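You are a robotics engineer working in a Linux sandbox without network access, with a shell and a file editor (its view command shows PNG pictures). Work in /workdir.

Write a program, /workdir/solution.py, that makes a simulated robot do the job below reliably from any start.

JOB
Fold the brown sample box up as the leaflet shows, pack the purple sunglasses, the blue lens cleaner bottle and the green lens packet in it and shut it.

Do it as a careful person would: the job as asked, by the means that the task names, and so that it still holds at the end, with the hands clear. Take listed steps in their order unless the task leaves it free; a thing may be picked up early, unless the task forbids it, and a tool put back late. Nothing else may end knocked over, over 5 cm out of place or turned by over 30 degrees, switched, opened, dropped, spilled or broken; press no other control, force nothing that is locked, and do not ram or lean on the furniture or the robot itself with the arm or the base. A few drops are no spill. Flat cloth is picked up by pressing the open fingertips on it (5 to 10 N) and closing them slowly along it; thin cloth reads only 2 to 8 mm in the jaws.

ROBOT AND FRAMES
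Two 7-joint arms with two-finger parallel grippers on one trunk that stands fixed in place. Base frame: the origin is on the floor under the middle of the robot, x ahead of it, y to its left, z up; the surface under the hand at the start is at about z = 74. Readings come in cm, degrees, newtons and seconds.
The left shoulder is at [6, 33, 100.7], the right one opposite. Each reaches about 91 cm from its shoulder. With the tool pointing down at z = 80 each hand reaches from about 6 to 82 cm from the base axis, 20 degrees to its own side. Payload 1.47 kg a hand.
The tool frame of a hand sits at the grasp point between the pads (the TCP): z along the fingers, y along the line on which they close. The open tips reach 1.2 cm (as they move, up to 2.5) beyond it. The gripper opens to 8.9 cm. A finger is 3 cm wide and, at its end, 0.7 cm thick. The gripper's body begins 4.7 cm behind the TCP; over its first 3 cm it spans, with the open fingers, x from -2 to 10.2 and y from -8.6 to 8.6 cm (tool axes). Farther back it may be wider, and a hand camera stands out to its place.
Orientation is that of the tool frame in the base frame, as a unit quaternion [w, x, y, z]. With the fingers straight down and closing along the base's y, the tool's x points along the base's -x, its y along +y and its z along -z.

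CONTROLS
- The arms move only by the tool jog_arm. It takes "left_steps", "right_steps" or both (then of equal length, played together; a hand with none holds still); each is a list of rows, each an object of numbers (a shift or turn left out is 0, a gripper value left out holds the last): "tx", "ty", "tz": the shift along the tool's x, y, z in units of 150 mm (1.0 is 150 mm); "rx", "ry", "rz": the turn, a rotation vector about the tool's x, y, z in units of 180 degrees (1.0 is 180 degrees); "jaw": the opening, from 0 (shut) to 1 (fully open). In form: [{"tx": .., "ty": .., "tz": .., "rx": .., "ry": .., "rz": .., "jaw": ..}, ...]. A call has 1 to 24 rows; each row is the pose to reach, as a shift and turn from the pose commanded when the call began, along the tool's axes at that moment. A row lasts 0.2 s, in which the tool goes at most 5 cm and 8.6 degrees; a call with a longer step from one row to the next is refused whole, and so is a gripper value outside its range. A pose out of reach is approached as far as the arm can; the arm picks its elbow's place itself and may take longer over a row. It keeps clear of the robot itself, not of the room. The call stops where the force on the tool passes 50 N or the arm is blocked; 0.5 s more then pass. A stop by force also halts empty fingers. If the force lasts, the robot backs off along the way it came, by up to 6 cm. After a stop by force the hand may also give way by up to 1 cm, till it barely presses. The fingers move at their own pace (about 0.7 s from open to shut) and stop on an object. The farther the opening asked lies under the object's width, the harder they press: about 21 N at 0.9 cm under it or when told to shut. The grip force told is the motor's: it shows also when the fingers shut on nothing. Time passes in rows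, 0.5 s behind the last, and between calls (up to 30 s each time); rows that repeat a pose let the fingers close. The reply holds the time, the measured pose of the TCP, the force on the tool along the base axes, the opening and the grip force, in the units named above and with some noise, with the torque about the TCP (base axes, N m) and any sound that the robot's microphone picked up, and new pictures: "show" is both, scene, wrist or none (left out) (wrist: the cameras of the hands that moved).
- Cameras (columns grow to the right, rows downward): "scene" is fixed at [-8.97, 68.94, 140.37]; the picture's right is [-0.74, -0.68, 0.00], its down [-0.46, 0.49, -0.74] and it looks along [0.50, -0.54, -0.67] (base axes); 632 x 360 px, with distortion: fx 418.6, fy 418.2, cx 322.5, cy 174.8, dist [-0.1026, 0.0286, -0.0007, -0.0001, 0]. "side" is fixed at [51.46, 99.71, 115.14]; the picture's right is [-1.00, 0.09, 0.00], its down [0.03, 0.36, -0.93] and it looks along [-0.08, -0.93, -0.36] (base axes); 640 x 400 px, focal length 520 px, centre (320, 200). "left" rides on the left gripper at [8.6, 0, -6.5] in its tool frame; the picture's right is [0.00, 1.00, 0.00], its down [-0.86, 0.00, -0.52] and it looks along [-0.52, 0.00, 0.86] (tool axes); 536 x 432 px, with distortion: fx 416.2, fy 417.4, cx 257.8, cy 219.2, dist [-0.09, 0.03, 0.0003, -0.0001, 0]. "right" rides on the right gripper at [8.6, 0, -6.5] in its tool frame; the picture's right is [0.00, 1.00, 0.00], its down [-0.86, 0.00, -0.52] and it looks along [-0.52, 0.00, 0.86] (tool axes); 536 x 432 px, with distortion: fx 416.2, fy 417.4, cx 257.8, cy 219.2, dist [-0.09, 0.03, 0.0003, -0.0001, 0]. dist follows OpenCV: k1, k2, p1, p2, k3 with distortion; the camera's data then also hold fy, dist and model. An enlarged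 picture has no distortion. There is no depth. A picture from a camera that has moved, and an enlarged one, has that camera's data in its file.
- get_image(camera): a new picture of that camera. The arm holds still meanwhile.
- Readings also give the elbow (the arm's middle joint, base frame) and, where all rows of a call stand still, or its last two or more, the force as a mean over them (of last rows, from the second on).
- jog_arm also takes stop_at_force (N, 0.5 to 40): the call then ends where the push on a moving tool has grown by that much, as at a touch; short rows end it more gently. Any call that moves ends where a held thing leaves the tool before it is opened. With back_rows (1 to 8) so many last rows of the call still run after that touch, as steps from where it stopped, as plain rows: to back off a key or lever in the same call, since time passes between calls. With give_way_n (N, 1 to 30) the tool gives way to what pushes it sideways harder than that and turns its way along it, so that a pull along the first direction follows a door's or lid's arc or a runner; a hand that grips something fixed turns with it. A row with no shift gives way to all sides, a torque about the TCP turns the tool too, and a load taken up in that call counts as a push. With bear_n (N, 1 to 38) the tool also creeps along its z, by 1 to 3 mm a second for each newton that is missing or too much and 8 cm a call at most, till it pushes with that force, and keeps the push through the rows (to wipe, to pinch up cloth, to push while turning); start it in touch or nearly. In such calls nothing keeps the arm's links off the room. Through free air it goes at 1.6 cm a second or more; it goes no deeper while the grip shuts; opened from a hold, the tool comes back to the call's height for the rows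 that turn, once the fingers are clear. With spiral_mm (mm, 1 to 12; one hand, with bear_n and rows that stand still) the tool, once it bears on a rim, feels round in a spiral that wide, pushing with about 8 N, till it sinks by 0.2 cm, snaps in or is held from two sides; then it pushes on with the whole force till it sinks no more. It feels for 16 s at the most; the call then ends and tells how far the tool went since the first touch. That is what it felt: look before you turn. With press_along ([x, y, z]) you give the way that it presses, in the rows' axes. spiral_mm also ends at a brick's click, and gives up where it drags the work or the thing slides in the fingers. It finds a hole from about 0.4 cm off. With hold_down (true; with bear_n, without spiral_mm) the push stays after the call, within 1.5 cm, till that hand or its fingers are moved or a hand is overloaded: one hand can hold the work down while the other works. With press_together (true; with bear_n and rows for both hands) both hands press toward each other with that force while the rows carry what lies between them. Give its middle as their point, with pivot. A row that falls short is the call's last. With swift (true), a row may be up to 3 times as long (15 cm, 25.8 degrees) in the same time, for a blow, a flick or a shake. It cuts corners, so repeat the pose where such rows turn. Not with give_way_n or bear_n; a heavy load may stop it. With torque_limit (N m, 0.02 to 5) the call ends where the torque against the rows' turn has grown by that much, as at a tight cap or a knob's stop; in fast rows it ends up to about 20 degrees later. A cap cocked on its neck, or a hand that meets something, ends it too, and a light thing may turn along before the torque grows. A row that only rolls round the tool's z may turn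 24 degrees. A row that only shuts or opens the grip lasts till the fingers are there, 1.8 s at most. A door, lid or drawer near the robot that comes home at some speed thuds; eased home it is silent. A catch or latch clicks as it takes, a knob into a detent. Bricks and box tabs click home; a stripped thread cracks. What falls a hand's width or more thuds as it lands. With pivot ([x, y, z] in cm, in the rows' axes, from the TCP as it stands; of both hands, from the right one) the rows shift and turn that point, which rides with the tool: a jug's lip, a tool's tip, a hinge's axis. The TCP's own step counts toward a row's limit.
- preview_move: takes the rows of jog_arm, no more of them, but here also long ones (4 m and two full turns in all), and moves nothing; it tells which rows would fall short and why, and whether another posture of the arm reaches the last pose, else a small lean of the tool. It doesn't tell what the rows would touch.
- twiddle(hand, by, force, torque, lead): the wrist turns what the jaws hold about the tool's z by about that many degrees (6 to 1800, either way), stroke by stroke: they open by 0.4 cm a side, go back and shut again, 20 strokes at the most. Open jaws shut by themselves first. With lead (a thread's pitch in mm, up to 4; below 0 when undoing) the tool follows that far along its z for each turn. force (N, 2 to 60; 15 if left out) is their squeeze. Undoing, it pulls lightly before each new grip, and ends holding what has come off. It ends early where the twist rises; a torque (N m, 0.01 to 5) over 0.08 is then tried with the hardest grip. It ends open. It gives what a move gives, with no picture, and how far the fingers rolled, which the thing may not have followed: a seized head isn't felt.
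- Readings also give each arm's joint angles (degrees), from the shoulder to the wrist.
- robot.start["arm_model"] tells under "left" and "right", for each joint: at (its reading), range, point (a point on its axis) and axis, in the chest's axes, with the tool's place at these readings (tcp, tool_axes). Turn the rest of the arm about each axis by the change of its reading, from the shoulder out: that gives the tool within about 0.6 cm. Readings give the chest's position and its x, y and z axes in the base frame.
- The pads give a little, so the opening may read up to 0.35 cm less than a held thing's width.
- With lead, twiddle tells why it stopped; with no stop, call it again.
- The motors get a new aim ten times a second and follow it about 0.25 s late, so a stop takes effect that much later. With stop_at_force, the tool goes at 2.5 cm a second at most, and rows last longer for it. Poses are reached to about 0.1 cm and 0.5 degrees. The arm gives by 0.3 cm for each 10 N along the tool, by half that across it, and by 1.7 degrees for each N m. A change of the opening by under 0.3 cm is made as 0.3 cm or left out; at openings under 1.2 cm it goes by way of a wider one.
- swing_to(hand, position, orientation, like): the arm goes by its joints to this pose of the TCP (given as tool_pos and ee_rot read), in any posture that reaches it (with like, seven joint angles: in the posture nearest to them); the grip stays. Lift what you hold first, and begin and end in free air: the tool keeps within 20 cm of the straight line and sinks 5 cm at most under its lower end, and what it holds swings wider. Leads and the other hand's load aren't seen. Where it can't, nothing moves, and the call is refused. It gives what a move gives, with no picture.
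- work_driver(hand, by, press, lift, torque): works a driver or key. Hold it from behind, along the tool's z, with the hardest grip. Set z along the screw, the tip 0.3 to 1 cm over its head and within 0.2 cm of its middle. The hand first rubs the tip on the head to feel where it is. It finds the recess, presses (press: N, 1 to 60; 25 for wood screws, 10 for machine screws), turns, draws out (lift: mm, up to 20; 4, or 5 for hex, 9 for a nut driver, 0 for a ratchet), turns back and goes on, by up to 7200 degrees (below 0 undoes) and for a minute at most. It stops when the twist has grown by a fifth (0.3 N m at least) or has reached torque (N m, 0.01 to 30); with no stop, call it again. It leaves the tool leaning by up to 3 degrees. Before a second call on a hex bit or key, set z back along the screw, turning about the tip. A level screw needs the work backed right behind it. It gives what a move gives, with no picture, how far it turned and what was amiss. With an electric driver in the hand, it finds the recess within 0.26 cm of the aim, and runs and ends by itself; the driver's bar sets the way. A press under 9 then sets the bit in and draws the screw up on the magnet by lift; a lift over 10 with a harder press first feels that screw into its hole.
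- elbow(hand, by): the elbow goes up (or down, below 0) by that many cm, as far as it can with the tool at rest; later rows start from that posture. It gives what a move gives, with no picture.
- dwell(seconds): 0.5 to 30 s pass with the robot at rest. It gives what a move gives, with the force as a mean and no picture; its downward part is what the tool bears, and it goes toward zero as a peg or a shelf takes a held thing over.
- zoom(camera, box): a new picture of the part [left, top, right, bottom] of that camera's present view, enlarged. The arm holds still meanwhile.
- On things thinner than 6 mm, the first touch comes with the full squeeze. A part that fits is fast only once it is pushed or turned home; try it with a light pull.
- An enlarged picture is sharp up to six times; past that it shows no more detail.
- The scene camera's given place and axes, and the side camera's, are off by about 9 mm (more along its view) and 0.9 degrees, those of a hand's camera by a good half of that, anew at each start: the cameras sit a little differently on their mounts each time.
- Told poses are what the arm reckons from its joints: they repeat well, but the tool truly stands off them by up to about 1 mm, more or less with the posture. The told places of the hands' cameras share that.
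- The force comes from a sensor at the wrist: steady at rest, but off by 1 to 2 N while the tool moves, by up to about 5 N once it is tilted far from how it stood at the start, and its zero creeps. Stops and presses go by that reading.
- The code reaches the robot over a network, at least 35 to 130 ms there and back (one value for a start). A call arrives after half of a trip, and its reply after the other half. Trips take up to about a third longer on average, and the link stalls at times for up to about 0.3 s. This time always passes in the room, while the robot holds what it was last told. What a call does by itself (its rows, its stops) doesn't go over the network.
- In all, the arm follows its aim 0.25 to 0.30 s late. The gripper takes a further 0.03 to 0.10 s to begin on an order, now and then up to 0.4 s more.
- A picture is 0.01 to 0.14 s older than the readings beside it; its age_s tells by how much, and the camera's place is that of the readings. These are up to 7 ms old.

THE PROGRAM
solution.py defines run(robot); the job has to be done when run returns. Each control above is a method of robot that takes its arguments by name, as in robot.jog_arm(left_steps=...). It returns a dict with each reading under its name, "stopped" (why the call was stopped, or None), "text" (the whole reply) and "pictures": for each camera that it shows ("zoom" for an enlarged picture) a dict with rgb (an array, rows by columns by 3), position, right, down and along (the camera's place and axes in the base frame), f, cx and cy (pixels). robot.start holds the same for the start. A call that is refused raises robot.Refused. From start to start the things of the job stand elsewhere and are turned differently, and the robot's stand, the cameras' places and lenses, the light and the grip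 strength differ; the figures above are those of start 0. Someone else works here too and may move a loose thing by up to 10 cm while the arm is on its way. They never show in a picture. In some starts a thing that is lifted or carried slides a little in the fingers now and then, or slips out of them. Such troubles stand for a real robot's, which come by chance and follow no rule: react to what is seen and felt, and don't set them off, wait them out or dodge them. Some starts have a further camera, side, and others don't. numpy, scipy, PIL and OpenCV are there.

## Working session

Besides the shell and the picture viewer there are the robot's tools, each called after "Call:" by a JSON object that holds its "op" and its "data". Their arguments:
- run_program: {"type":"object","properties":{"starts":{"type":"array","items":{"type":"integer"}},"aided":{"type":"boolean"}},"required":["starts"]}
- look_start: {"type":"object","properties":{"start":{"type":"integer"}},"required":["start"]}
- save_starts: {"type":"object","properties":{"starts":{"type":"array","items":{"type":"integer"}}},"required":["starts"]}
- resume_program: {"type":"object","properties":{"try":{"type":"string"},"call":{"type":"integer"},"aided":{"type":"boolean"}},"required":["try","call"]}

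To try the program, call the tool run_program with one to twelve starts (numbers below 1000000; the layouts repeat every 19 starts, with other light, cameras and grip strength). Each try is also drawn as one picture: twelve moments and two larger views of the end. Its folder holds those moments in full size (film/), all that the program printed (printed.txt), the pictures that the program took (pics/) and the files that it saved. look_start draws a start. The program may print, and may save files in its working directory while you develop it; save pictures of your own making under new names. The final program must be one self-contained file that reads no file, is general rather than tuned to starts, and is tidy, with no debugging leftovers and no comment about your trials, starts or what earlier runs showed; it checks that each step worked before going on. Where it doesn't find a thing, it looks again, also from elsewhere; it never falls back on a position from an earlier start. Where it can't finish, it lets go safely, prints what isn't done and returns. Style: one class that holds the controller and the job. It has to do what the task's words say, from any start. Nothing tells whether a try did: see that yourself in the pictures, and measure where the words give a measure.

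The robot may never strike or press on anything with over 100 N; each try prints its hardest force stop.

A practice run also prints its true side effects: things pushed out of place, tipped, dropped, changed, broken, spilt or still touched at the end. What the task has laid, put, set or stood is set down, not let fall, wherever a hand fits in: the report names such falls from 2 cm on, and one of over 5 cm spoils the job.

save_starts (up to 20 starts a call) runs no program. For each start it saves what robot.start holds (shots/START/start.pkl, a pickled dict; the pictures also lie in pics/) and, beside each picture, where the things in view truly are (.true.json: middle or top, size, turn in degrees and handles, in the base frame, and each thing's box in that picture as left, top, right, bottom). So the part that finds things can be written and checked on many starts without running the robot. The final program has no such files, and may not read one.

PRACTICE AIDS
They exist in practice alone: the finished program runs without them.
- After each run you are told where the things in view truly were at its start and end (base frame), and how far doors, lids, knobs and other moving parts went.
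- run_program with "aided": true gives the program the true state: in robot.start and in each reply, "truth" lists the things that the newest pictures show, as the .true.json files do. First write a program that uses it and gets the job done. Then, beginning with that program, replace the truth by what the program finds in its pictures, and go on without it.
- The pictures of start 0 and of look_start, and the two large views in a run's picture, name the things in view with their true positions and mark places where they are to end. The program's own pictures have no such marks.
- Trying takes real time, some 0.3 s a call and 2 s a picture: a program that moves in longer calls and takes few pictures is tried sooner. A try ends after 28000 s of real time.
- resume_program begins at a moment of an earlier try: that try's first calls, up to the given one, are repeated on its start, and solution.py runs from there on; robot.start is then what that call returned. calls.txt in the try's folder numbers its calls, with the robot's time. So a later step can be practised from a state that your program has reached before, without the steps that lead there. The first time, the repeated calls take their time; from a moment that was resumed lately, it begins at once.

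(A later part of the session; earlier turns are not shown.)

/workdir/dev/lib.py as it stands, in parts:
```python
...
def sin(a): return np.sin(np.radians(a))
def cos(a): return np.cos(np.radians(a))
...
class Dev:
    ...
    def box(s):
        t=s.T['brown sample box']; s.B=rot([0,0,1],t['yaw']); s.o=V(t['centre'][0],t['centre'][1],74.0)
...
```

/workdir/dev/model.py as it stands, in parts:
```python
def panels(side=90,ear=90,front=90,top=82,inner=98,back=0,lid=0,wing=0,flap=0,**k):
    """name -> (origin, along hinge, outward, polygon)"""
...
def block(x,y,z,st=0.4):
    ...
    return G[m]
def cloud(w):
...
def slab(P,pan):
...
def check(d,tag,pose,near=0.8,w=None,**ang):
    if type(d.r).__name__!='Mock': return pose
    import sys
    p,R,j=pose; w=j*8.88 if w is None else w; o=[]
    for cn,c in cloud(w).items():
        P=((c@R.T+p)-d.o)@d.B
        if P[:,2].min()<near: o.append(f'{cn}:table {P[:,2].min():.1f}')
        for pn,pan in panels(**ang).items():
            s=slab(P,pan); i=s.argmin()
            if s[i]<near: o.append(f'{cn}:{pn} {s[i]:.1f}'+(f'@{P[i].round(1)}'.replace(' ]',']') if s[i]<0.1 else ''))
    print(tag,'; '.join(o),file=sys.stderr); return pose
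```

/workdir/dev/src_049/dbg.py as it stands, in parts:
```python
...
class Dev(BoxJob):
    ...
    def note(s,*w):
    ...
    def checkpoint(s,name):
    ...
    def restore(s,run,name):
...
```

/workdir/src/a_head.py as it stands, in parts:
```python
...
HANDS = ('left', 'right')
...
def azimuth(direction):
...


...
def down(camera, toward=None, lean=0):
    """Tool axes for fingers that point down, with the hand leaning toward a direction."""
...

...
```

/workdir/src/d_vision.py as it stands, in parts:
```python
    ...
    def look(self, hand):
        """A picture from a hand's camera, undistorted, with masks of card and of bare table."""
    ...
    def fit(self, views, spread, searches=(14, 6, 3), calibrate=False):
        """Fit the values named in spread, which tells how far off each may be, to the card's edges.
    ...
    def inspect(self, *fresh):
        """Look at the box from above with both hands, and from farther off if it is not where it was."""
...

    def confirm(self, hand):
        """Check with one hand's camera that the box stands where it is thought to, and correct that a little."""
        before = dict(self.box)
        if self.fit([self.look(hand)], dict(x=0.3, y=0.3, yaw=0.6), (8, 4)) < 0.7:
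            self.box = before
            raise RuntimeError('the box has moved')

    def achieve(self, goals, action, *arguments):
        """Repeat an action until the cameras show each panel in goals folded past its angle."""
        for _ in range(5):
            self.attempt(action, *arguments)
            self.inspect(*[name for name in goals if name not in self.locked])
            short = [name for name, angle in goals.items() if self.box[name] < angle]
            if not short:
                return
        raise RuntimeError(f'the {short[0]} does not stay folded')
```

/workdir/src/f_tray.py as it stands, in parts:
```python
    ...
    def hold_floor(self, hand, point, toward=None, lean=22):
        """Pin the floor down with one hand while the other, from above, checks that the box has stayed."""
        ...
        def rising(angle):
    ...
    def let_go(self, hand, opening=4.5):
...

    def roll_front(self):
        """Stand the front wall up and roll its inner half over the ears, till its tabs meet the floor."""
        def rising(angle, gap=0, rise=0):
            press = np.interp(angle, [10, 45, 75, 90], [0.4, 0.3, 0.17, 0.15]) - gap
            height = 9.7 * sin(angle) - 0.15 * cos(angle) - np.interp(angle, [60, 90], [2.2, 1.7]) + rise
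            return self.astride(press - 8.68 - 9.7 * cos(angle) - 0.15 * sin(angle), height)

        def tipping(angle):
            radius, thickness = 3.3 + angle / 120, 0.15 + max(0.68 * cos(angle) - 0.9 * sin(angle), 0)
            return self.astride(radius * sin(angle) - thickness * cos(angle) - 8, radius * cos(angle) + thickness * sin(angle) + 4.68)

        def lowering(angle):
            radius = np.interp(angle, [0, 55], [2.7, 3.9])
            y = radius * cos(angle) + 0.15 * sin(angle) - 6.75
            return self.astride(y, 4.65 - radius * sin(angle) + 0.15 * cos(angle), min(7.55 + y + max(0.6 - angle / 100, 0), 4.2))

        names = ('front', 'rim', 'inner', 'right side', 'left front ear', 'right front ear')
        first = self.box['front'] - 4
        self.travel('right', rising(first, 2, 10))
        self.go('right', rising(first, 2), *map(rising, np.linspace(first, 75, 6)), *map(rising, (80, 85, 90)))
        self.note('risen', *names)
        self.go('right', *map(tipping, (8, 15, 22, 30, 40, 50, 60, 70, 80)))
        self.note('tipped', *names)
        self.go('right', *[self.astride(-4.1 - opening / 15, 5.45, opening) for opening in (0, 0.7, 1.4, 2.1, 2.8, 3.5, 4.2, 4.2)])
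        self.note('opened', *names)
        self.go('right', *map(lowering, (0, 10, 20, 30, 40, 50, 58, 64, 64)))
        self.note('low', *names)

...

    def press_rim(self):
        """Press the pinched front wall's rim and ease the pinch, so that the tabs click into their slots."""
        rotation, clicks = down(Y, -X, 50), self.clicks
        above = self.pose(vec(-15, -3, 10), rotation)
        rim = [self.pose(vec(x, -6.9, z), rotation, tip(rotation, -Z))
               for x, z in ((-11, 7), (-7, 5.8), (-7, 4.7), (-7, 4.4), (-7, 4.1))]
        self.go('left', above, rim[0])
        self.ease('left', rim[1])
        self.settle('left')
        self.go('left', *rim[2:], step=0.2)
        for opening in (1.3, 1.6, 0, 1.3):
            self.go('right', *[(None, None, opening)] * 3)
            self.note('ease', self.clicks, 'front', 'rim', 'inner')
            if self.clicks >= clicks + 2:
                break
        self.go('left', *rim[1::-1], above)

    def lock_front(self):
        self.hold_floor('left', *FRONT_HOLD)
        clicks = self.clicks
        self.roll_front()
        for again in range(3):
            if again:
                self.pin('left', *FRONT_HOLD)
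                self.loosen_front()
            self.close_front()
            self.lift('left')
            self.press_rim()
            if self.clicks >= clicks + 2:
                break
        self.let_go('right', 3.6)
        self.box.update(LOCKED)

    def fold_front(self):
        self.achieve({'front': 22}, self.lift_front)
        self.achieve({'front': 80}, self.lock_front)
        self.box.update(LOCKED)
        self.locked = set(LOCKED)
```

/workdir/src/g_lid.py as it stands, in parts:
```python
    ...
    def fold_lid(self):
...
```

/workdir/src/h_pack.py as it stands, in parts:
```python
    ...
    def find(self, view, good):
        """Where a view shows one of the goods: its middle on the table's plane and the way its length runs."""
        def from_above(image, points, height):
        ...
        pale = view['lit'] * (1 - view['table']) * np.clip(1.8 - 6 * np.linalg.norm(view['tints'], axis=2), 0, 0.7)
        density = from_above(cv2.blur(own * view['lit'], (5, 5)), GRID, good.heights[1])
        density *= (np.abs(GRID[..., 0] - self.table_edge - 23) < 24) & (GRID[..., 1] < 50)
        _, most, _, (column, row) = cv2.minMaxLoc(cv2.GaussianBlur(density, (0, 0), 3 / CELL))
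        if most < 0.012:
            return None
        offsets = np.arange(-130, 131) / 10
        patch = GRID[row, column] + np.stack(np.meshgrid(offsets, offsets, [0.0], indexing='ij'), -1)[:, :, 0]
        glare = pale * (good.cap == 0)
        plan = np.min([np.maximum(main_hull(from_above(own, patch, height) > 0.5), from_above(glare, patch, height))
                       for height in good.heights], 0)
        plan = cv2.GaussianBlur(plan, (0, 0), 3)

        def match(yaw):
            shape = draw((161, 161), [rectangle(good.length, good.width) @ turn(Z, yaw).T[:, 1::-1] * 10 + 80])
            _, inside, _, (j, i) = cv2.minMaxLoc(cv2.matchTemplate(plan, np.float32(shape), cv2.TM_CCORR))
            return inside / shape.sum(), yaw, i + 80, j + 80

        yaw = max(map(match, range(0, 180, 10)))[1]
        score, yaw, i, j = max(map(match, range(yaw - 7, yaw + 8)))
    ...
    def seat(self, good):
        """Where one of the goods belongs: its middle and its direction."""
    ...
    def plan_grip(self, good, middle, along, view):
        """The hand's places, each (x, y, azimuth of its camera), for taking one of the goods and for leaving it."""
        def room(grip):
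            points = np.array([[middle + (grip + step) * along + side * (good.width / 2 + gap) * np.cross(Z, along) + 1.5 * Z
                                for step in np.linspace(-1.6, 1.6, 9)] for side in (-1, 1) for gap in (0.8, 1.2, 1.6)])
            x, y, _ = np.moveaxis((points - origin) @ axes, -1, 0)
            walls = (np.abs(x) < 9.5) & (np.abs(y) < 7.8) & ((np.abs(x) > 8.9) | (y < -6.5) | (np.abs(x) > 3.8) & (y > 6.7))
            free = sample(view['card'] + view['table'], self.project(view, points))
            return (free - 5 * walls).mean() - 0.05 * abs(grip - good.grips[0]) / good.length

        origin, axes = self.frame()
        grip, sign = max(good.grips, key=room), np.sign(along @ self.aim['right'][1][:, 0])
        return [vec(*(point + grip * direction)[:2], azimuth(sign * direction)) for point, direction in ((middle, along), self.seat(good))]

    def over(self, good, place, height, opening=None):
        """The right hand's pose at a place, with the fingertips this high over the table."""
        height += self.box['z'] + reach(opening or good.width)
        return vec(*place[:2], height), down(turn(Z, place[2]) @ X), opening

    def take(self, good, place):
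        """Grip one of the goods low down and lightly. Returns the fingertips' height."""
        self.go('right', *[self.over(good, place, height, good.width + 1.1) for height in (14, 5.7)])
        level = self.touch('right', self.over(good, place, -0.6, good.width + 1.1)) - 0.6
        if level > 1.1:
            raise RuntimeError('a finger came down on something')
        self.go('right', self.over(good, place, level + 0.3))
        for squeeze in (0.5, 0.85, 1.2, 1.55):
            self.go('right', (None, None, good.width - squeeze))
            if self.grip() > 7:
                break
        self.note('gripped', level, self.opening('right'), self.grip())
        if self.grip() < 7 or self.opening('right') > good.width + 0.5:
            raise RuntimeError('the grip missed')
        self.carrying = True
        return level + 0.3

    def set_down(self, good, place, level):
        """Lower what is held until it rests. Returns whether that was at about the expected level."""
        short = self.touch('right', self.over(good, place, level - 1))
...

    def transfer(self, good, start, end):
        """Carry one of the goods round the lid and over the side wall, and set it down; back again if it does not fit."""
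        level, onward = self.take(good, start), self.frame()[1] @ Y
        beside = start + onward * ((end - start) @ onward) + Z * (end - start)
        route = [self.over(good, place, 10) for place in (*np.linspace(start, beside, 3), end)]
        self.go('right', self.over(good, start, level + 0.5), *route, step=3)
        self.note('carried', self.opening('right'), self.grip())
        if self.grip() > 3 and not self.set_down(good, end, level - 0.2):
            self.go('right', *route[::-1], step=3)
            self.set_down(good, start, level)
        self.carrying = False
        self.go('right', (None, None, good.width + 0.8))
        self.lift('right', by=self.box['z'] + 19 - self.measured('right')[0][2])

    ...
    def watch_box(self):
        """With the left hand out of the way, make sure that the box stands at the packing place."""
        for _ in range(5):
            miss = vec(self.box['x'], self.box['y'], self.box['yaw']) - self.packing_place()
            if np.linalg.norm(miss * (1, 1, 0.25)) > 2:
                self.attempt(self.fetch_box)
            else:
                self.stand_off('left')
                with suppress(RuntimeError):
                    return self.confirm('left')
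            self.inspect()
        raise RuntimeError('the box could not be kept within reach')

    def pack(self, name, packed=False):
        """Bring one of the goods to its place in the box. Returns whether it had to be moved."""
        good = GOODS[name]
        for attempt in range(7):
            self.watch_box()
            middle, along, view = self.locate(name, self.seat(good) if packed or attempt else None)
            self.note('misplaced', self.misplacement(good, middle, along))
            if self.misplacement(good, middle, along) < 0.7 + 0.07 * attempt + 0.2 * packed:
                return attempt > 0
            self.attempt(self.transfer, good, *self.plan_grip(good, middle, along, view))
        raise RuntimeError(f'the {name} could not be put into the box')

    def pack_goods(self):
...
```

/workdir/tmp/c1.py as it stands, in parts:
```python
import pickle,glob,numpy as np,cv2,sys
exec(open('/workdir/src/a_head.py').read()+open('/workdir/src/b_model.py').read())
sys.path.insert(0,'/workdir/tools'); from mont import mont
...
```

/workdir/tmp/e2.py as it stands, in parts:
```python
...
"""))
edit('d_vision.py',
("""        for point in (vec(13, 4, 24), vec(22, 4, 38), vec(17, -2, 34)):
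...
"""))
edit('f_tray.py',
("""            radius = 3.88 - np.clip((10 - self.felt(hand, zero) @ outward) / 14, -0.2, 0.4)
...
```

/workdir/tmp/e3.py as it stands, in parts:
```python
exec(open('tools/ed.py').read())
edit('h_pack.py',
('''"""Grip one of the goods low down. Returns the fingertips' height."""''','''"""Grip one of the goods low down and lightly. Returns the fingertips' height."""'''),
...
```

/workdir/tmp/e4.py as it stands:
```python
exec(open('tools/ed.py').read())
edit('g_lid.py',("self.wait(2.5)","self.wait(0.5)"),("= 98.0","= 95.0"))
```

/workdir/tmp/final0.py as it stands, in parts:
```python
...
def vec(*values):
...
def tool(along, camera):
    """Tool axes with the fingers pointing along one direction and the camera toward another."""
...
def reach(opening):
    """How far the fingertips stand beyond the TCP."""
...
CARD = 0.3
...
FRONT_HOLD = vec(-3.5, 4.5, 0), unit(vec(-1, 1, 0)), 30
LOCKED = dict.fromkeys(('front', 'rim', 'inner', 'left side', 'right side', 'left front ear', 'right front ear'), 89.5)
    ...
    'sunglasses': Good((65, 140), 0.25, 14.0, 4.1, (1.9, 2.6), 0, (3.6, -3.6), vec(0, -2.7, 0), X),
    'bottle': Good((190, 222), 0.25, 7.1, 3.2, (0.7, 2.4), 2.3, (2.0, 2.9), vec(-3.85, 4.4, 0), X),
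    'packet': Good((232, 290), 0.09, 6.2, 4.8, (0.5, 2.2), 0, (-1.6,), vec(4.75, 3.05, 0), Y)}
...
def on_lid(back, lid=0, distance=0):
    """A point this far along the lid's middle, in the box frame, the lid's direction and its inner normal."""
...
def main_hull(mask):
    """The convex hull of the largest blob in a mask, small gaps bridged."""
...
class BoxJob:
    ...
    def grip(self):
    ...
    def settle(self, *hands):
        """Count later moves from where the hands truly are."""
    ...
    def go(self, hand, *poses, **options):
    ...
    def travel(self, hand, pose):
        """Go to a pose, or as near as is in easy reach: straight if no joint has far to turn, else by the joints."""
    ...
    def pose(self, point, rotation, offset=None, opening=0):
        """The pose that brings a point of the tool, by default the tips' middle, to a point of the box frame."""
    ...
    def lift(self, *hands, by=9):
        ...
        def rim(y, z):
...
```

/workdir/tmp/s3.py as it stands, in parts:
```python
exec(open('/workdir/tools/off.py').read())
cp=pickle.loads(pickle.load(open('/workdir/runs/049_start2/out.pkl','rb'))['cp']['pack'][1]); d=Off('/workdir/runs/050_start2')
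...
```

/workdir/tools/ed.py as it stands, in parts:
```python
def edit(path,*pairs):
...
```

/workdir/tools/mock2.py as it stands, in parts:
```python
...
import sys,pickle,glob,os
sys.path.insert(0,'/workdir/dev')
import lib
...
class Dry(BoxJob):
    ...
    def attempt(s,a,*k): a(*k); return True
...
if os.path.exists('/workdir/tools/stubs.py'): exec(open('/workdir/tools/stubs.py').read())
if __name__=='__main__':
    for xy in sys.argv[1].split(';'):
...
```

```bash
cd /workdir && cat > tmp/q.py <<'E'
import sys; sys.path.insert(0,'/workdir/dev')
exec(open('tools/off.py').read())
import lib
src=open('dev/model.py').read(); ext=reach; exec(src)
def rep(p,R,w,**ang):
    o=[]
    for cn,c in cloud(w).items():
        P=c@R.T+p
        if P[:,2].min()<1: o.append(f'{cn}:table {P[:,2].min():.1f}')
        for pn,pan in panels(**ang).items():
            s=slab(P,pan); i=s.argmin()
            if s[i]<1.2: o.append(f'{cn}:{pn} {s[i]:.1f} tool{c[i].round(1)}')
    return '; '.join(o)
outward=X; rest=30
def astride(angle=180, opening=None, back=88, away=0):
    half = (180 - angle) / 2
    _, along, inner = on_lid(np.interp(back, [rest, 80], [rest + 28, 88]))
    across, ridge = outward * sin(half) + inner * cos(half), outward * cos(half) - inner * sin(half)
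    opening = 5.2 * sin(half) + CARD * cos(half) if opening is None else opening
    point, upward, _ = on_lid(back, 0, np.interp(back, [40, 88], [8.8, 10.3]))
    point += 6.1 * outward + away * (outward + upward / 3) - inner * CARD / 2 + across * opening / 2
    R=tool(-along * cos(25) - ridge * sin(25), -ridge)
    return point-R@vec(1.5, 0, reach(opening)),R,opening
if __name__=='__main__':
  for away in (7,5,3,2,1,0):
    print(away,rep(*astride(180,8,rest,away),back=39,wing=56))
  for b in (34,38,46,55,70,88): print('b',b,rep(*astride(180,8,b),back=max(b,39),wing=56))
E
python3 tmp/q.py; python3 - <<'E'
from PIL import Image
import glob
print(sorted(glob.glob('/workdir/runs/055_start32/film/*')))
E
```

```text
7 
5 
3 k+:wingr 1.0 tool[ 1.3  0.  -3.5]; k-:wingr 0.9 tool[ 1.3 -0.8 -3.5]
2 k+:wingr 0.3 tool[ 0.9  0.  -3.5]; k-:wingr 0.3 tool[ 0.9 -0.4 -3.5]; body:lid 1.1 tool[ 2.5  3.1 -4.6]
1 f+:lid 0.9 tool[ 1.5  4.  -2.7]; f+:wingr 1.0 tool[ 1.5  4.  -2.7]; k+:lid 0.7 tool[ 1.3  3.1 -3.5]; k+:flap 0.9 tool[ 1.3  3.1 -3.5]; k+:wingr -0.1 tool[ 0.6  0.8 -3.5]; k-:wingr -0.0 tool[ 0.2  0.  -3.8]; body:lid 0.7 tool[ 1.9  3.8 -4.6]; body:flap 0.8 tool[ 2.5  3.8 -4.6]; body:wingr 0.7 tool[ 0.  -0.3 -4.6]
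0 f+:lid 0.8 tool[ 1.5  4.  -2.7]; f+:wingr 1.0 tool[ 0.6  4.  -2.7]; k+:lid -0.1 tool[ 1.3  3.1 -3.5]; k+:flap 0.4 tool[ 1.3  3.5 -4.2]; k+:wingr -0.1 tool[-0.9  0.  -3.8]; k-:wingr -0.1 tool[-0.9  0.  -3.8]; body:lid 0.3 tool[ 1.2  3.8 -4.6]; body:flap -0.1 tool[ 2.5  3.8 -4.6]; body:wingr 0.0 tool[-0.6  0.3 -4.6]
b 34 f+:lid -0.1 tool[ 1.5  4.  -2.4]; f+:wingr 0.0 tool[ 0.5  4.  -2.7]; k+:lid -0.1 tool[ 1.3  4.4 -3.5]; k+:flap 0.3 tool[ 1.3  4.7 -3.8]; k+:wingr -0.1 tool[-0.9  1.2 -3.5]; k-:wingr 0.6 tool[-1.3  0.  -3.5]; body:lid 0.3 tool[ 1.2  4.5 -4.6]; body:flap 0.1 tool[ 2.5  5.2 -4.6]; body:wingr 0.3 tool[-0.6  1.  -4.6]
b 38 f+:lid -0.1 tool[ 0.8  4.9 -1.9]; f+:wingr -0.1 tool[-0.3  4.  -1.2]; k+:lid -0.1 tool[ 1.3  5.5 -3.5]; k+:flap 0.2 tool[ 1.3  5.8 -3.5]; k+:wingr -0.1 tool[-0.9  2.4 -3.5]; body:lid 0.8 tool[ 1.2  5.2 -4.6]; body:flap 0.8 tool[ 1.9  5.2 -4.6]; body:wingr 0.6 tool[-1.2  2.4 -4.6]
b 46 f+:lid -0.1 tool[0.8 4.  0.8]; f+:flap 1.0 tool[ 0.8  5.3 -2.7]; f+:wingr -0.1 tool[ 0.1  4.4 -2.7]; k+:lid -0.0 tool[ 1.3  5.5 -3.5]; k+:flap 0.2 tool[ 1.3  5.5 -3.5]; k+:wingr -0.1 tool[-0.9  2.4 -3.5]; body:lid 0.9 tool[ 0.6  5.2 -4.6]; body:flap 0.8 tool[ 2.5  5.2 -4.6]; body:wingr 0.8 tool[-1.2  1.7 -4.6]
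b 55 f+:lid -0.1 tool[ 0.8  4.4 -0.8]; f+:flap 0.7 tool[ 1.5  4.6 -2.7]; f+:wingr -0.1 tool[ 0.1  4.2 -2.7]; k+:lid 0.0 tool[ 0.9  5.1 -3.5]; k+:flap 0.2 tool[ 1.3  5.1 -3.5]; k+:wingr 0.1 tool[-1.3  2.  -3.5]; body:lid 0.9 tool[ 0.6  5.2 -4.6]; body:flap 0.4 tool[ 2.5  5.2 -4.6]; body:wingr 1.2 tool[-1.9  1.7 -4.6]
b 70 f+:lid -0.1 tool[1.  4.  0.6]; f+:flap 0.2 tool[ 1.5  4.6 -2.7]; f+:wingr -0.1 tool[ 0.1  4.  -2.4]; k+:lid 0.3 tool[ 0.9  4.7 -3.5]; k+:flap 0.3 tool[ 1.3  4.7 -3.5]; k+:wingr 0.7 tool[-1.3  2.  -3.5]; body:flap 0.2 tool[ 2.5  5.2 -4.6]
b 88 f+:lid -0.0 tool[ 1.3  4.  -0.7]; f+:flap -0.0 tool[ 1.5  4.  -2.7]; f+:wingr 0.1 tool[-0.5  4.  -0.5]; k+:lid 0.7 tool[ 0.6  4.  -3.5]; k+:flap 0.5 tool[ 1.3  4.  -3.5]; body:flap 0.4 tool[ 2.5  3.8 -4.6]
['/workdir/runs/055_start32/film/00_0s.png', '/workdir/runs/055_start32/film/01_25s.png', '/workdir/runs/055_start32/film/02_60s.png', '/workdir/runs/055_start32/film/03_84s.png', '/workdir/runs/055_start32/film/04_129s.png', '/workdir/runs/055_start32/film/05_163s.png', '/workdir/runs/055_start32/film/06_234s.png', '/workdir/runs/055_start32/film/07_290s.png', '/workdir/runs/055_start32/film/08_407s.png', '/workdir/runs/055_start32/film/09_512s.png', '/workdir/runs/055_start32/film/10_680s.png', '/workdir/runs/055_start32/film/11_750s.png']
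```

```bash
cd /workdir && cat > tmp/q2.py <<'E'
__name__='x'
exec(open('tmp/q.py').read())
def cloud(w):
    e=ext(w); k=5.2+3.4*w/8.9; C={}
    for sg,n in ((1,'+'),(-1,'-')):
        C['f'+n]=np.concatenate([block((-1.5,1.5),(sg*w/2,sg*(w/2+0.6)),(e-4.2,e),0.25),block((-.75,.75),(sg*w/2,sg*(w/2+1.28)),(e-4.2,e-0.9),0.25)])
    C['palm']=block((-1.3,1.3),(-k,k),(-5.5,-3.5),0.25)
    C['body']=block((-2.5,2.5),(-5.2,5.2),(-13,-4.6),0.5); C['bb']=block((-5.5,-2.5),(-1.8,1.8),(-11.5,-7.5),0.7); C['cam']=block((6.8,10.4),(-1.5,1.5),(-8.8,-4.8),0.7)
    return C
for d0,x0,t0 in ((8.8,6.1,28),(9.8,6.1,28),(9.8,7,28),(10.3,7,28),(9.8,7,22)):
  def astride(back=88, away=0, opening=8):
    _, along, inner = on_lid(np.interp(back, [rest, 80], [rest + t0, 88]))
    point, upward, _ = on_lid(back, 0, np.interp(back, [40, 88], [d0, 10.3]))
    point += np.interp(back,[40,88],[x0,6.1]) * outward + away * (outward + upward / 3) - inner * CARD / 2 + inner * opening / 2
    R=tool(-along * cos(25) - outward * sin(25), -outward)
    return point-R@vec(1.5, 0, reach(opening)),R,opening
  print('==',d0,x0,t0)
  for b in (36,39,42): print(b,rep(*astride(rest),back=b,wing=56))
  for b in (38,46,55,70):
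    # true back angle at which the rear finger just touches
    p,R,w=astride(b); c=cloud(w)['f+']@R.T+p
    tb=next(a for a in np.arange(110,20,-0.5) if slab(c,panels(back=a,wing=56)['lid']).min()<0.05)
    print(' b',b,'true',tb,rep(p,R,w,back=tb,wing=56))
E
python3 tmp/q2.py
```

```text
== 8.8 6.1 28
36 f+:lid -0.0 tool[ 1.5  4.  -2.7]; f+:wingr 0.2 tool[ 0.5  4.  -2.7]; palm:lid -0.1 tool[ 1.3  4.3 -3.9]; palm:flap 0.3 tool[ 1.3  4.6 -3.9]; palm:wingr -0.1 tool[ 0.4  3.1 -3.5]; body:lid 0.3 tool[ 1.1  4.7 -4.6]; body:flap -0.1 tool[ 2.5  4.7 -4.6]; body:wingr 0.2 tool[-0.7  0.7 -4.6]
39 f+:lid 0.8 tool[ 1.5  4.  -2.7]; f+:wingr 1.0 tool[ 0.6  4.  -2.7]; palm:lid -0.1 tool[ 1.3  3.3 -3.9]; palm:flap 0.4 tool[ 1.3  3.6 -4.2]; palm:wingr -0.1 tool[ 0.6  2.6 -3.5]; body:lid 0.1 tool[ 1.6  3.7 -4.6]; body:flap -0.1 tool[ 2.5  3.7 -4.6]; body:wingr 0.0 tool[-0.7  0.2 -4.6]
42 palm:lid -0.1 tool[ 1.3  2.3 -3.7]; palm:flap 0.5 tool[ 1.3  2.8 -4.4]; palm:wingr -0.1 tool[ 0.6  1.6 -3.5]; body:lid -0.0 tool[ 1.6  2.7 -4.6]; body:flap -0.1 tool[ 2.5  2.7 -4.6]; body:wingr -0.1 tool[-0.7 -0.7 -4.6]
 b 38 true 43.5 f+:lid 0.0 tool[ 1.5  4.  -2.7]; f+:wingr 0.2 tool[ 0.5  4.  -2.7]; palm:lid -0.1 tool[ 1.3  4.1 -3.5]; palm:flap 0.3 tool[ 1.3  4.3 -3.9]; palm:wingr -0.1 tool[ 0.8  3.8 -3.5]; body:lid 0.3 tool[ 1.1  4.2 -4.6]; body:flap -0.0 tool[ 2.5  4.7 -4.6]; body:wingr 0.3 tool[-1.1  0.7 -4.6]
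 b 46 true 50.5 f+:lid -0.1 tool[ 1.5  4.  -2.7]; f+:flap 1.1 tool[ 1.5  4.4 -2.7]; f+:wingr 0.1 tool[ 0.5  4.  -2.7]; palm:lid -0.1 tool[ 1.3  4.1 -3.5]; palm:flap 0.2 tool[ 1.3  4.3 -3.7]; palm:wingr -0.1 tool[-0.1  2.3 -3.5]; body:lid 0.5 tool[ 1.1  4.2 -4.6]; body:flap -0.0 tool[ 2.5  4.7 -4.6]; body:wingr 0.6 tool[-1.1  0.7 -4.6]
 b 55 true 59.0 f+:lid 0.0 tool[ 1.5  4.  -2.7]; f+:flap 0.8 tool[ 1.5  4.2 -2.7]; f+:wingr 0.2 tool[ 0.5  4.  -2.7]; palm:lid -0.1 tool[ 1.3  4.1 -3.5]; palm:flap 0.2 tool[ 1.3  4.1 -3.5]; palm:wingr 0.0 tool[-1.1  1.1 -3.5]; body:lid 0.7 tool[ 0.7  4.2 -4.6]; body:flap 0.0 tool[ 2.5  4.2 -4.6]; body:wingr 1.0 tool[-1.6  0.2 -4.6]
 b 70 true 72.5 f+:lid -0.0 tool[ 1.5  4.  -2.7]; f+:flap 0.3 tool[ 1.5  4.  -2.7]; f+:wingr 0.1 tool[ 0.5  4.  -2.7]; palm:lid 0.2 tool[ 0.8  3.8 -3.5]; palm:flap 0.3 tool[ 1.3  3.8 -3.5]; palm:wingr 0.7 tool[-1.3  1.1 -3.5]; body:lid 1.1 tool[ 0.7  3.7 -4.6]; body:flap 0.2 tool[ 2.5  4.2 -4.6]
== 9.8 6.1 28
36 f+:lid 0.1 tool[ 1.5  4.  -2.7]; f+:flap 0.5 tool[ 1.5  4.2 -2.7]; f+:wingr 0.3 tool[ 0.5  4.  -2.7]; palm:lid 0.0 tool[ 1.1  3.8 -3.5]; palm:flap 0.2 tool[ 1.3  3.8 -3.5]; palm:wingr -0.1 tool[-1.1  0.6 -3.5]; body:lid 0.9 tool[ 0.7  3.7 -4.6]; body:flap 0.2 tool[ 2.5  4.7 -4.6]; body:wingr 0.9 tool[-1.6  0.2 -4.6]
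39 f+:lid 1.0 tool[ 1.5  4.  -2.7]; f+:flap 1.1 tool[ 1.5  4.  -2.7]; f+:wingr 1.2 tool[ 0.6  4.  -2.7]; palm:lid -0.1 tool[ 1.3  3.1 -3.5]; palm:flap 0.2 tool[ 1.3  3.1 -3.5]; palm:wingr -0.1 tool[-0.8  0.1 -3.5]; body:lid 0.7 tool[ 0.7  3.2 -4.6]; body:flap 0.1 tool[ 2.5  3.7 -4.6]; body:wingr 0.8 tool[-1.1 -0.7 -4.6]
42 palm:lid -0.1 tool[ 1.3  2.1 -3.7]; palm:flap 0.3 tool[ 1.3  2.3 -3.7]; palm:wingr -0.1 tool[-1.1 -1.1 -3.5]; body:lid 0.5 tool[ 1.1  2.2 -4.6]; body:flap 0.1 tool[ 2.5  2.2 -4.6]; body:wingr 0.7 tool[-1.1 -1.2 -4.6]
 b 38 true 43.0 f+:lid -0.1 tool[ 1.5  4.  -2.7]; f+:flap 0.4 tool[ 1.5  4.2 -2.7]; f+:wingr 0.2 tool[ 0.5  4.  -2.7]; palm:lid 0.1 tool[ 0.8  4.1 -3.5]; palm:flap 0.3 tool[ 1.3  4.1 -3.5]; palm:wingr 0.1 tool[-1.3  0.6 -3.5]; body:lid 1.0 tool[ 0.7  3.7 -4.6]; body:flap 0.2 tool[ 2.5  4.7 -4.6]; body:wingr 1.0 tool[-1.6  0.2 -4.6]
 b 46 true 50.5 f+:lid 0.0 tool[ 1.5  4.  -2.7]; f+:flap 0.3 tool[ 1.5  4.  -2.7]; f+:wingr 0.2 tool[ 0.5  4.  -2.7]; palm:lid 0.1 tool[ 0.8  3.8 -3.5]; palm:flap 0.3 tool[ 1.3  3.8 -3.5]; palm:wingr 0.3 tool[-1.3  0.4 -3.5]; body:lid 1.1 tool[ 0.7  3.7 -4.6]; body:flap 0.2 tool[ 2.5  4.7 -4.6]
 b 55 true 58.5 f+:lid -0.1 tool[ 1.5  4.  -2.7]; f+:flap 0.1 tool[ 1.5  4.  -2.7]; f+:wingr 0.1 tool[ 0.5  4.  -2.7]; palm:lid 0.3 tool[ 0.8  3.8 -3.5]; palm:flap 0.4 tool[ 1.3  4.1 -3.5]; palm:wingr 0.6 tool[-1.3  1.1 -3.5]; body:lid 1.2 tool[ 0.2  4.2 -4.6]; body:flap 0.3 tool[ 2.5  4.2 -4.6]
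 b 70 true 72.5 f+:lid 0.0 tool[ 1.3  4.  -2.7]; f+:flap 0.0 tool[ 1.5  4.  -2.7]; f+:wingr 0.2 tool[ 0.3  4.  -2.4]; palm:lid 0.5 tool[ 0.6  3.6 -3.5]; palm:flap 0.4 tool[ 1.3  3.8 -3.5]; palm:wingr 1.0 tool[-1.3  1.4 -3.5]; body:flap 0.3 tool[ 2.5  4.2 -4.6]
== 9.8 7 28
36 f+:lid 0.1 tool[ 1.5  4.  -2.7]; f+:flap 0.5 tool[ 1.5  4.  -2.7]; f+:wingr 0.2 tool[ 1.5  4.  -2.7]; palm:lid 0.6 tool[ 1.3  4.1 -3.5]; palm:flap 1.1 tool[ 1.3  3.8 -3.5]; palm:wingr 0.2 tool[-0.4  0.4 -3.5]; body:flap 1.0 tool[ 2.5  4.2 -4.6]
39 f+:lid 1.0 tool[ 1.5  4.  -2.7]; f+:flap 1.1 tool[ 1.5  4.  -2.7]; f+:wingr 1.1 tool[ 1.5  4.  -2.7]; palm:lid 0.6 tool[ 1.3  3.1 -3.5]; palm:flap 1.0 tool[ 1.3  2.8 -3.5]; palm:wingr 0.1 tool[-0.4 -0.4 -3.5]; body:lid 1.0 tool[ 1.6  3.2 -4.6]; body:flap 0.9 tool[ 2.5  3.2 -4.6]; body:wingr 1.1 tool[-0.7 -0.7 -4.6]
42 palm:lid 0.6 tool[ 1.3  2.1 -3.5]; palm:flap 0.9 tool[ 1.3  1.8 -3.5]; palm:wingr 0.0 tool[-0.1 -0.9 -3.5]; body:lid 0.8 tool[ 1.6  2.2 -4.6]; body:flap 0.8 tool[ 2.5  2.2 -4.6]; body:wingr 1.1 tool[-0.7 -1.2 -4.6]
 b 38 true 43.0 f+:lid 0.0 tool[ 1.5  4.  -2.4]; f+:flap 0.4 tool[ 1.5  4.  -2.7]; f+:wingr 0.1 tool[ 1.3  4.  -2.4]; palm:lid 0.6 tool[ 1.3  4.1 -3.5]; palm:flap 1.1 tool[ 1.3  3.8 -3.5]; palm:wingr 0.4 tool[-0.6  0.6 -3.5]; body:flap 1.0 tool[ 2.5  4.2 -4.6]
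 b 46 true 50.5 f+:lid 0.0 tool[ 1.5  4.  -2.7]; f+:flap 0.4 tool[ 1.5  4.  -2.7]; f+:wingr 0.2 tool[ 1.3  4.  -2.4]; palm:lid 0.5 tool[ 1.3  4.1 -3.5]; palm:flap 1.1 tool[ 1.3  3.8 -3.5]; palm:wingr 0.6 tool[-0.8  0.4 -3.5]; body:flap 0.9 tool[ 2.5  4.2 -4.6]
 b 55 true 58.5 f+:lid -0.1 tool[ 1.5  4.  -2.7]; f+:flap 0.2 tool[ 1.5  4.  -2.7]; f+:wingr 0.1 tool[ 1.   4.  -2.4]; palm:lid 0.5 tool[ 1.3  3.8 -3.5]; palm:flap 1.0 tool[ 1.3  3.8 -3.5]; palm:wingr 0.8 tool[-1.3  0.4 -3.5]; body:flap 0.8 tool[ 2.5  4.2 -4.6]
 b 70 true 72.5 f+:lid 0.0 tool[ 1.3  4.  -2.7]; f+:flap 0.0 tool[ 1.5  4.  -2.7]; f+:wingr 0.2 tool[ 0.8  4.  -2.4]; palm:lid 0.5 tool[ 0.8  3.6 -3.5]; palm:flap 0.8 tool[ 1.3  3.8 -3.5]; palm:wingr 1.2 tool[-1.3  0.9 -3.5]; body:flap 0.6 tool[ 2.5  4.2 -4.6]
== 10.3 7 28
36 f+:lid 0.1 tool[ 1.5  4.  -2.7]; f+:flap 0.4 tool[ 1.5  4.  -2.4]; f+:wingr 0.4 tool[ 1.5  4.  -2.4]; palm:lid 0.6 tool[ 1.3  3.8 -3.5]; palm:wingr 0.5 tool[-0.8  0.1 -3.5]; body:flap 1.1 tool[ 2.5  4.2 -4.6]
39 f+:lid 1.1 tool[ 1.5  4.  -2.7]; f+:wingr 1.1 tool[ 1.5  4.  -2.7]; palm:lid 0.6 tool[ 1.3  2.8 -3.5]; palm:flap 1.1 tool[ 1.3  2.6 -3.5]; palm:wingr 0.4 tool[-0.6 -0.6 -3.5]; body:flap 1.0 tool[ 2.5  3.2 -4.6]
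42 palm:lid 0.6 tool[ 1.3  1.8 -3.5]; palm:flap 1.0 tool[ 1.3  1.6 -3.5]; palm:wingr 0.3 tool[-0.6 -1.6 -3.5]; body:lid 1.1 tool[ 1.6  1.7 -4.6]; body:flap 0.9 tool[ 2.5  2.2 -4.6]
 b 38 true 42.5 f+:lid -0.0 tool[ 1.5  4.  -2.4]; f+:flap 0.3 tool[ 1.5  4.  -2.2]; f+:wingr 0.2 tool[ 1.   4.  -1.9]; palm:lid 0.7 tool[ 1.3  3.8 -3.5]; palm:wingr 0.8 tool[-0.8  0.1 -3.5]; body:flap 1.2 tool[ 2.5  4.7 -4.6]
 b 46 true 50.0 f+:lid -0.0 tool[ 1.5  4.  -2.4]; f+:flap 0.3 tool[ 1.5  4.  -2.2]; f+:wingr 0.2 tool[ 1.   4.  -1.9]; palm:lid 0.7 tool[ 1.1  3.8 -3.5]; palm:wingr 0.9 tool[-1.1  0.1 -3.5]; body:flap 1.1 tool[ 2.5  4.2 -4.6]
 b 55 true 58.5 f+:lid 0.0 tool[ 1.5  4.  -2.4]; f+:flap 0.2 tool[ 1.5  4.  -2.4]; f+:wingr 0.2 tool[ 1.   4.  -2.2]; palm:lid 0.7 tool[ 1.1  3.8 -3.5]; palm:flap 1.1 tool[ 1.3  3.8 -3.5]; palm:wingr 1.1 tool[-1.3  0.1 -3.5]; body:flap 0.9 tool[ 2.5  4.2 -4.6]
 b 70 true 72.0 f+:lid -0.1 tool[ 1.   4.  -2.4]; f+:flap -0.1 tool[ 1.5  4.  -2.4]; f+:wingr 0.1 tool[ 0.5  4.  -1.9]; palm:lid 0.7 tool[ 0.6  4.1 -3.5]; palm:flap 0.8 tool[ 1.3  3.8 -3.5]; body:flap 0.7 tool[ 2.5  4.2 -4.6]
== 9.8 7 22
36 f+:lid 0.4 tool[ 1.5  4.  -2.7]; f+:flap 0.6 tool[ 1.5  4.  -2.7]; f+:wingr 0.5 tool[ 1.5  4.  -2.7]; palm:lid 0.6 tool[ 1.3  3.6 -3.5]; palm:flap 1.1 tool[ 1.3  3.3 -3.5]; palm:wingr 0.5 tool[-0.8  0.1 -3.5]; body:flap 1.0 tool[ 2.5  3.7 -4.6]
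39 palm:lid 0.6 tool[ 1.3  2.6 -3.5]; palm:flap 1.0 tool[ 1.3  2.3 -3.5]; palm:wingr 0.5 tool[-0.6 -0.9 -3.5]; body:lid 1.1 tool[ 1.6  2.2 -4.6]; body:flap 0.9 tool[ 2.5  2.7 -4.6]
42 palm:lid 0.6 tool[ 1.3  1.6 -3.5]; palm:flap 1.0 tool[ 1.3  1.4 -3.5]; palm:wingr 0.5 tool[-0.6 -1.6 -3.5]; body:lid 0.9 tool[ 1.6  1.7 -4.6]; body:flap 0.8 tool[ 2.5  1.7 -4.6]; cam:flap 0.6 tool[ 6.8  1.5 -4.8]
 b 38 true 42.0 f+:lid 0.0 tool[ 1.5  4.  -2.4]; f+:flap 0.5 tool[ 1.5  4.  -2.7]; f+:wingr 0.1 tool[ 1.3  4.  -2.4]; palm:lid 0.6 tool[ 1.3  4.1 -3.5]; palm:flap 1.2 tool[ 1.3  3.8 -3.5]; palm:wingr 0.7 tool[-0.8  0.4 -3.5]; body:flap 1.0 tool[ 2.5  4.2 -4.6]
 b 46 true 49.5 f+:lid -0.0 tool[ 1.5  4.  -2.7]; f+:flap 0.4 tool[ 1.5  4.  -2.7]; f+:wingr 0.1 tool[ 1.3  4.  -2.4]; palm:lid 0.5 tool[ 1.3  4.1 -3.5]; palm:flap 1.1 tool[ 1.3  3.8 -3.5]; palm:wingr 0.8 tool[-1.1  0.4 -3.5]; body:flap 1.0 tool[ 2.5  4.2 -4.6]
 b 55 true 58.0 f+:lid -0.0 tool[ 1.5  4.  -2.7]; f+:flap 0.3 tool[ 1.5  4.  -2.7]; f+:wingr 0.2 tool[ 1.   4.  -2.4]; palm:lid 0.5 tool[ 1.1  4.1 -3.5]; palm:flap 1.0 tool[ 1.3  3.8 -3.5]; palm:wingr 1.0 tool[-1.3  0.4 -3.5]; body:flap 0.8 tool[ 2.5  4.2 -4.6]
 b 70 true 72.0 f+:lid -0.0 tool[ 1.   4.  -2.7]; f+:flap 0.0 tool[ 1.5  4.  -2.7]; f+:wingr 0.1 tool[ 0.6  4.  -2.2]; palm:lid 0.6 tool[ 0.8  3.8 -3.5]; palm:flap 0.8 tool[ 1.3  3.8 -3.5]; body:flap 0.6 tool[ 2.5  4.2 -4.6]
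```

```bash
cd /workdir
python3 - <<'E'
exec(open('tools/ed.py').read())
edit('g_lid.py',
("""            point, upward, _ = on_lid(back, 0, np.interp(back, [40, 88], [8.8, 10.3]))
            point += 6.1 * outward + away * (outward + upward / 3) - inner * CARD / 2 + across * opening / 2
""","""            point, upward, _ = on_lid(back, 0, np.interp(back, [40, 88], [9.8, 10.3]))
            point += np.interp(back, [55, 88], [7.3, 6.1]) * outward + away * (outward + upward / 3)
            point += across * opening / 2 - inner * CARD / 2
"""))
edit('f_tray.py',
(("    def roll_front(self):","        def rising(angle, gap=0, rise=0):\n            press = np.interp(angle, [10, 45, 75, 90]"),
'''    def lowering(self, angle):
        """The right hand astride the front wall, with the inner wall pushed down to this angle."""
        radius = np.interp(angle, [0, 55], [2.7, 3.9])
        y = radius * cos(angle) + 0.15 * sin(angle) - 6.75
        return self.astride(y, 4.65 - radius * sin(angle) + 0.15 * cos(angle), min(7.55 + y + max(0.6 - angle / 100, 0), 4.2))

    def tip_front(self):
        """Stand the front wall up and tip its inner half over the ears."""
'''),
(("        def lowering(angle):\n","        names = ('front', 'rim'"),""),
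(("        self.go('right', *map(lowering,","    def press_rim"),
'''        self.go('right', *map(self.lowering, (0, 10)))

    def regain_front(self):
        """Stand up a front wall that has sprung back half rolled, with one finger behind it and the other over it."""
        def behind(angle, opening=8.4, gap=0.15, rise=0):
            point = vec(5, -7.4 - 4 * cos(angle) - gap * sin(angle), 0.15 + 4 * sin(angle) - gap * cos(angle) + rise)
            return self.pose(point, down(-X, -Y, 28), vec(0, -opening / 2, reach(opening)), opening)

        first = self.box['front'] - 4
        self.travel('right', behind(first, gap=1.2, rise=10))
        self.go('right', behind(first, gap=1.2), *map(behind, np.linspace(first, 90, 7)),
                *[behind(90, opening) for opening in (7, 5.6, 4.2, 4.2)])
        self.note('regained', 'front', 'rim', 'inner')

    def close_front(self):
        """Roll the inner wall down and pinch the two walls together while rising, which eases the tabs over the floor."""
        self.go('right', *map(self.lowering, (20, 30, 40, 50, 58, 64, 64)))
        self.note('low', 'front', 'rim', 'inner')
        for _ in range(5):
            self.go('right', *[self.astride(gap - 7.7, z, gap)[:2] + (gap - 0.5,)
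                               for gap, z in ((2.5, 1.2), (2.3, 1.35), (2.0, 1.5), (1.7, 1.65))], step=0.15)
            self.go('right', *[self.astride(-6.6, z, 1.1)[:2] + (0,) for z in (1.8, 2.3, 2.3, 1.9)], step=0.15)
            self.note('shut', 'front', 'rim', 'inner', self.opening('right'))
            if self.opening('right') < 1.07:
                break
            self.go('right', *[self.astride(-5.1, z, 2.5) for z in (1.9, 1.9, 1.1)])
        if not 0.85 < self.opening('right') < 1.07:
            raise RuntimeError('the inner wall did not come to lie against the front wall')

'''),
("        rotation, clicks = down(Y, -X, 50), self.clicks\n","        rotation = down(Y, -X, 50)\n"),
("""            if self.clicks >= clicks + 2:
                break
        self.go('left', *rim[1::-1], above)""","""            if self.clicks >= 2:
                break
        self.go('left', *rim[1::-1], above)"""),
(("    def lock_front(self):",None),
'''    def lock_front(self):
        self.hold_floor('left', *FRONT_HOLD)
        if self.box['rim']:
            self.regain_front()
        else:
            self.tip_front()
        self.box.update(rim=52.0, inner=42.0)
        self.close_front()
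        self.lift('left')
        self.press_rim()
        self.let_go('right', 3.6)
        self.box.update(LOCKED)

    def fold_front(self):
        """Raise the front wall and lock it. It holds when the tabs have clicked and it stands by itself."""
        self.achieve({'front': 22}, self.lift_front)
        for again in range(5):
            self.attempt(self.lock_front)
            self.inspect('front')
            if self.box['rim'] and self.box['front'] > 80 and (self.clicks >= 2 or again > 1):
                self.box.update(LOCKED)
                self.locked = set(LOCKED)
                return
        raise RuntimeError('the front wall does not lock')

'''))
edit('a_head.py',("(2.0, 2.9), vec(-3.85","(2.0, 2.9, 0.6, -0.8, -2.0), vec(-3.85"))
edit('h_pack.py',
("""        plan = np.min([np.maximum(main_hull(from_above(own, patch, height) > 0.5), from_above(glare, patch, height))
                       for height in good.heights], 0)
""","""        plan = np.min([np.maximum(main_hull(from_above(own, patch, height) > 0.5), from_above(glare - 0.5, patch, height) + 0.5)
                       for height in good.heights], 0)
"""),
("        glare = pale * (good.cap == 0)\n","        glare = pale * (good.cap == 0)\n"),
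("- 0.05 * abs(grip - good.grips[0]) / good.length","- 0.15 * abs(grip - good.grips[0]) / good.length"),
(("        return [vec(*(point + grip * direction)","    def over("),
'''        (place, way), final = self.seat(good), max(grip, good.grips[0], key=abs)
        return (vec(*(middle + grip * along)[:2], azimuth(sign * along)), vec(*(place + final * way)[:2], azimuth(sign * way)))

'''),
("    def take(self, good, place):\n        \"\"\"Grip one of the goods low down and lightly.","    def take(self, good, middle, place):\n        \"\"\"Grip one of the goods low down and lightly, and see that it lies as before."),
("""            raise RuntimeError('the grip missed')
""","""            raise RuntimeError('the grip missed')
        found = self.find(self.look('right'), good)
        self.note('held', found and found[0] - middle, self.score)
        if found and np.linalg.norm(found[0] - middle) > 1.3:
            raise RuntimeError('it was moved before the grip')
"""),
("    def transfer(self, good, start, end):","    def transfer(self, good, middle, start, end):"),
("self.take(good, start)","self.take(good, middle, start)"),
("if self.grip() > 3 and not self.set_down(good, end, level - 0.2):","if self.grip() > 3 and not (self.stands('left') and self.set_down(good, end, level - 0.2)):"),
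("""                with suppress(RuntimeError):
                    return self.confirm('left')
""","""                if self.stands('left'):
                    return
"""),
("self.attempt(self.transfer, good, *self.plan_grip","self.attempt(self.transfer, good, middle, *self.plan_grip"))
edit('d_vision.py',(("    def confirm(self, hand):","    def achieve("),
'''    def stands(self, hand):
        """Whether one hand's camera shows the box where it is thought to be; that place is corrected a little."""
        before = dict(self.box)
        if self.fit([self.look(hand)], dict(x=0.3, y=0.3, yaw=0.6), (8, 4)) > 0.7:
            return True
        self.box = before
        return False

    def confirm(self, hand):
        if not self.stands(hand):
            raise RuntimeError('the box has moved')

'''))
E
cat > src/t4.py <<'E'
def main(d):
    if d.state['clock']<400:
        d.restore('055_start23','fold_sides'); d.settle(*HANDS); d.box.update(x=35.4,y=15.2,yaw=-89,front=40.,rim=52.,inner=42.); d.tag='front'
        d.inspect('front')
        for again in range(3):
            d.attempt(d.lock_front); d.inspect('front')
            if d.box['front']>80 and d.clicks>=2: break
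        d.box.update(LOCKED); d.locked=set(LOCKED); d.checkpoint('fold_front')
        d.fold_lid(); d.checkpoint('fold_lid')
    else:
        d.restore('055_start31','fold_lid'); d.tag='pack'; d.pack_goods(); d.checkpoint('pack_goods')
E
tools/b.sh t4; python3 tools/mock2.py '35.6,15;40,20;46.6,18' "d.box.update(front=51,rim=52)" regain_front; python3 tools/mock2.py '36.5,12;38,12;40.3,25;38,25' "d.box.update(back=38)" "d.fold_wing('right')" "d.fold_wing('left')"
```

```text
== 35.6,15 3 calls 9 s
   travel:393<regain_front:967 limit ('right', array([ -6., -35.,  30., 135.,  29.,  64., 175.]))
   travel:393<regain_front:967 short ('right', array([ -36., -116.,   65.,  127.,   89.,   98.,  175.]), np.float64(36.1))
   regain_front:968 short ('right', array([ -27., -107.,   87.,  128.,   90.,   77.,  175.]), np.float64(37.5))
   regain_front:968 limit ('right', array([ -33., -116.,   72.,  127.,   90.,   94.,  175.]))
== 40,20 3 calls 9 s
   travel:393<regain_front:967 limit ('right', array([  7., -26.,  19., 129.,  18.,  63., 175.]))
   travel:393<regain_front:967 short ('right', array([ -48., -111.,   65.,  113.,   90.,   94.,  175.]), np.float64(36.5))
   travel:393<regain_front:967 gap (3.3, 'sh', 'w')
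   regain_front:968 short ('right', array([ -40., -106.,   85.,  115.,   90.,   75.,  175.]), np.float64(37.6))
   regain_front:968 gap (2.1, 'sh', 'w')
   regain_front:968 limit ('right', array([ -44., -110.,   72.,  114.,   90.,   89.,  175.]))
== 46.6,18 3 calls 9 s
   travel:393<regain_front:967 limit ('right', array([-12., -26.,  36., 128.,  27.,  61., 175.]))
   travel:393<regain_front:967 short ('right', array([ -54., -106.,   69.,  112.,   90.,   88.,  175.]), np.float64(34.5))
   regain_front:968 short ('right', array([ -48., -100.,   88.,  114.,   90.,   69.,  175.]), np.float64(35.3))
   regain_front:968 limit ('right', array([ -51., -105.,   75.,  113.,   90.,   82.,  175.]))
== 36.5,12 42 calls 92 s
   travel:391<pin:783 gap (1.2, 'f', 'f')
   ease:382<pin:785 gap (1.4, 'f', 'bb')
   pin:789<hold_floor:794 gap (1.7, 'f', 'bb')
== 38,12 42 calls 92 s
   travel:391<pin:783 gap (1.2, 'f', 'f')
   ease:382<pin:785 gap (1.4, 'f', 'bb')
   pin:789<hold_floor:794 gap (1.7, 'f', 'bb')
== 40.3,25 42 calls 91 s
   bend_wing:1074<fold_wing:1140 swing short ('right', array([ 27.,  74.,  27.,  16.,   5.,  97., -48.]), np.float64(1.1))
   bend_wing:1074<fold_wing:1140 short ('right', array([ 26.,  74.,  32.,  16.,  -0.,  97., -48.]), np.float64(1.1))
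   bend_wing:1075<fold_wing:1140 short ('right', array([ 25.,  74.,  33.,  23.,  -0.,  93., -48.]), np.float64(0.1))
   crease_wing:1100<fold_wing:1141 swing short ('right', array([ 20.,  71.,  26.,  23.,  14., 100., -50.]), np.float64(0.4))
   crease_wing:1100<fold_wing:1141 short ('right', array([ 18.,  72.,  36.,  23.,   4.,  99., -48.]), np.float64(0.4))
   crease_wing:1101<fold_wing:1141 short ('right', array([ 24.,  79.,  40.,  23.,  -0.,  89., -46.]), np.float64(0.5))
   crease_wing:1109<fold_wing:1141 short ('right', array([ 24.,  79.,  39.,  23.,  -1.,  89., -47.]), np.float64(0.4))
   lift:425<crease_wing:1111 short ('right', array([ 17.,  70.,  40.,  23.,  -0.,  99., -47.]), np.float64(0.4))
   travel:391<pin:783 gap (-1.7, 'kn', 'f')
   ease:382<pin:785 gap (1.3, 'f', 'bb')
   pin:789<hold_floor:794 gap (1.6, 'f', 'bb')
== 38,25 42 calls 91 s
   bend_wing:1074<fold_wing:1140 swing short ('right', array([ 29.,  69.,  10.,  23.,  21.,  97., -51.]), np.float64(0.1))
   bend_wing:1074<fold_wing:1140 short ('right', array([ 28.,  70.,  17.,  23.,  15.,  96., -50.]), np.float64(0.1))
   bend_wing:1080<fold_wing:1140 gap (1.9, 'w', 'w3')
   travel:391<pin:783 gap (1.1, 'f', 'f')
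   ease:382<pin:785 gap (1.3, 'f', 'bb')
   pin:789<hold_floor:794 gap (1.6, 'f', 'bb')Traceback (most recent call last):
  File "<stdin>", line 85, in <module>
  File "<string>", line 7, in edit
AssertionError: ('a_head.py', '(2.0, 2.9), vec(-3.85', 0)
```

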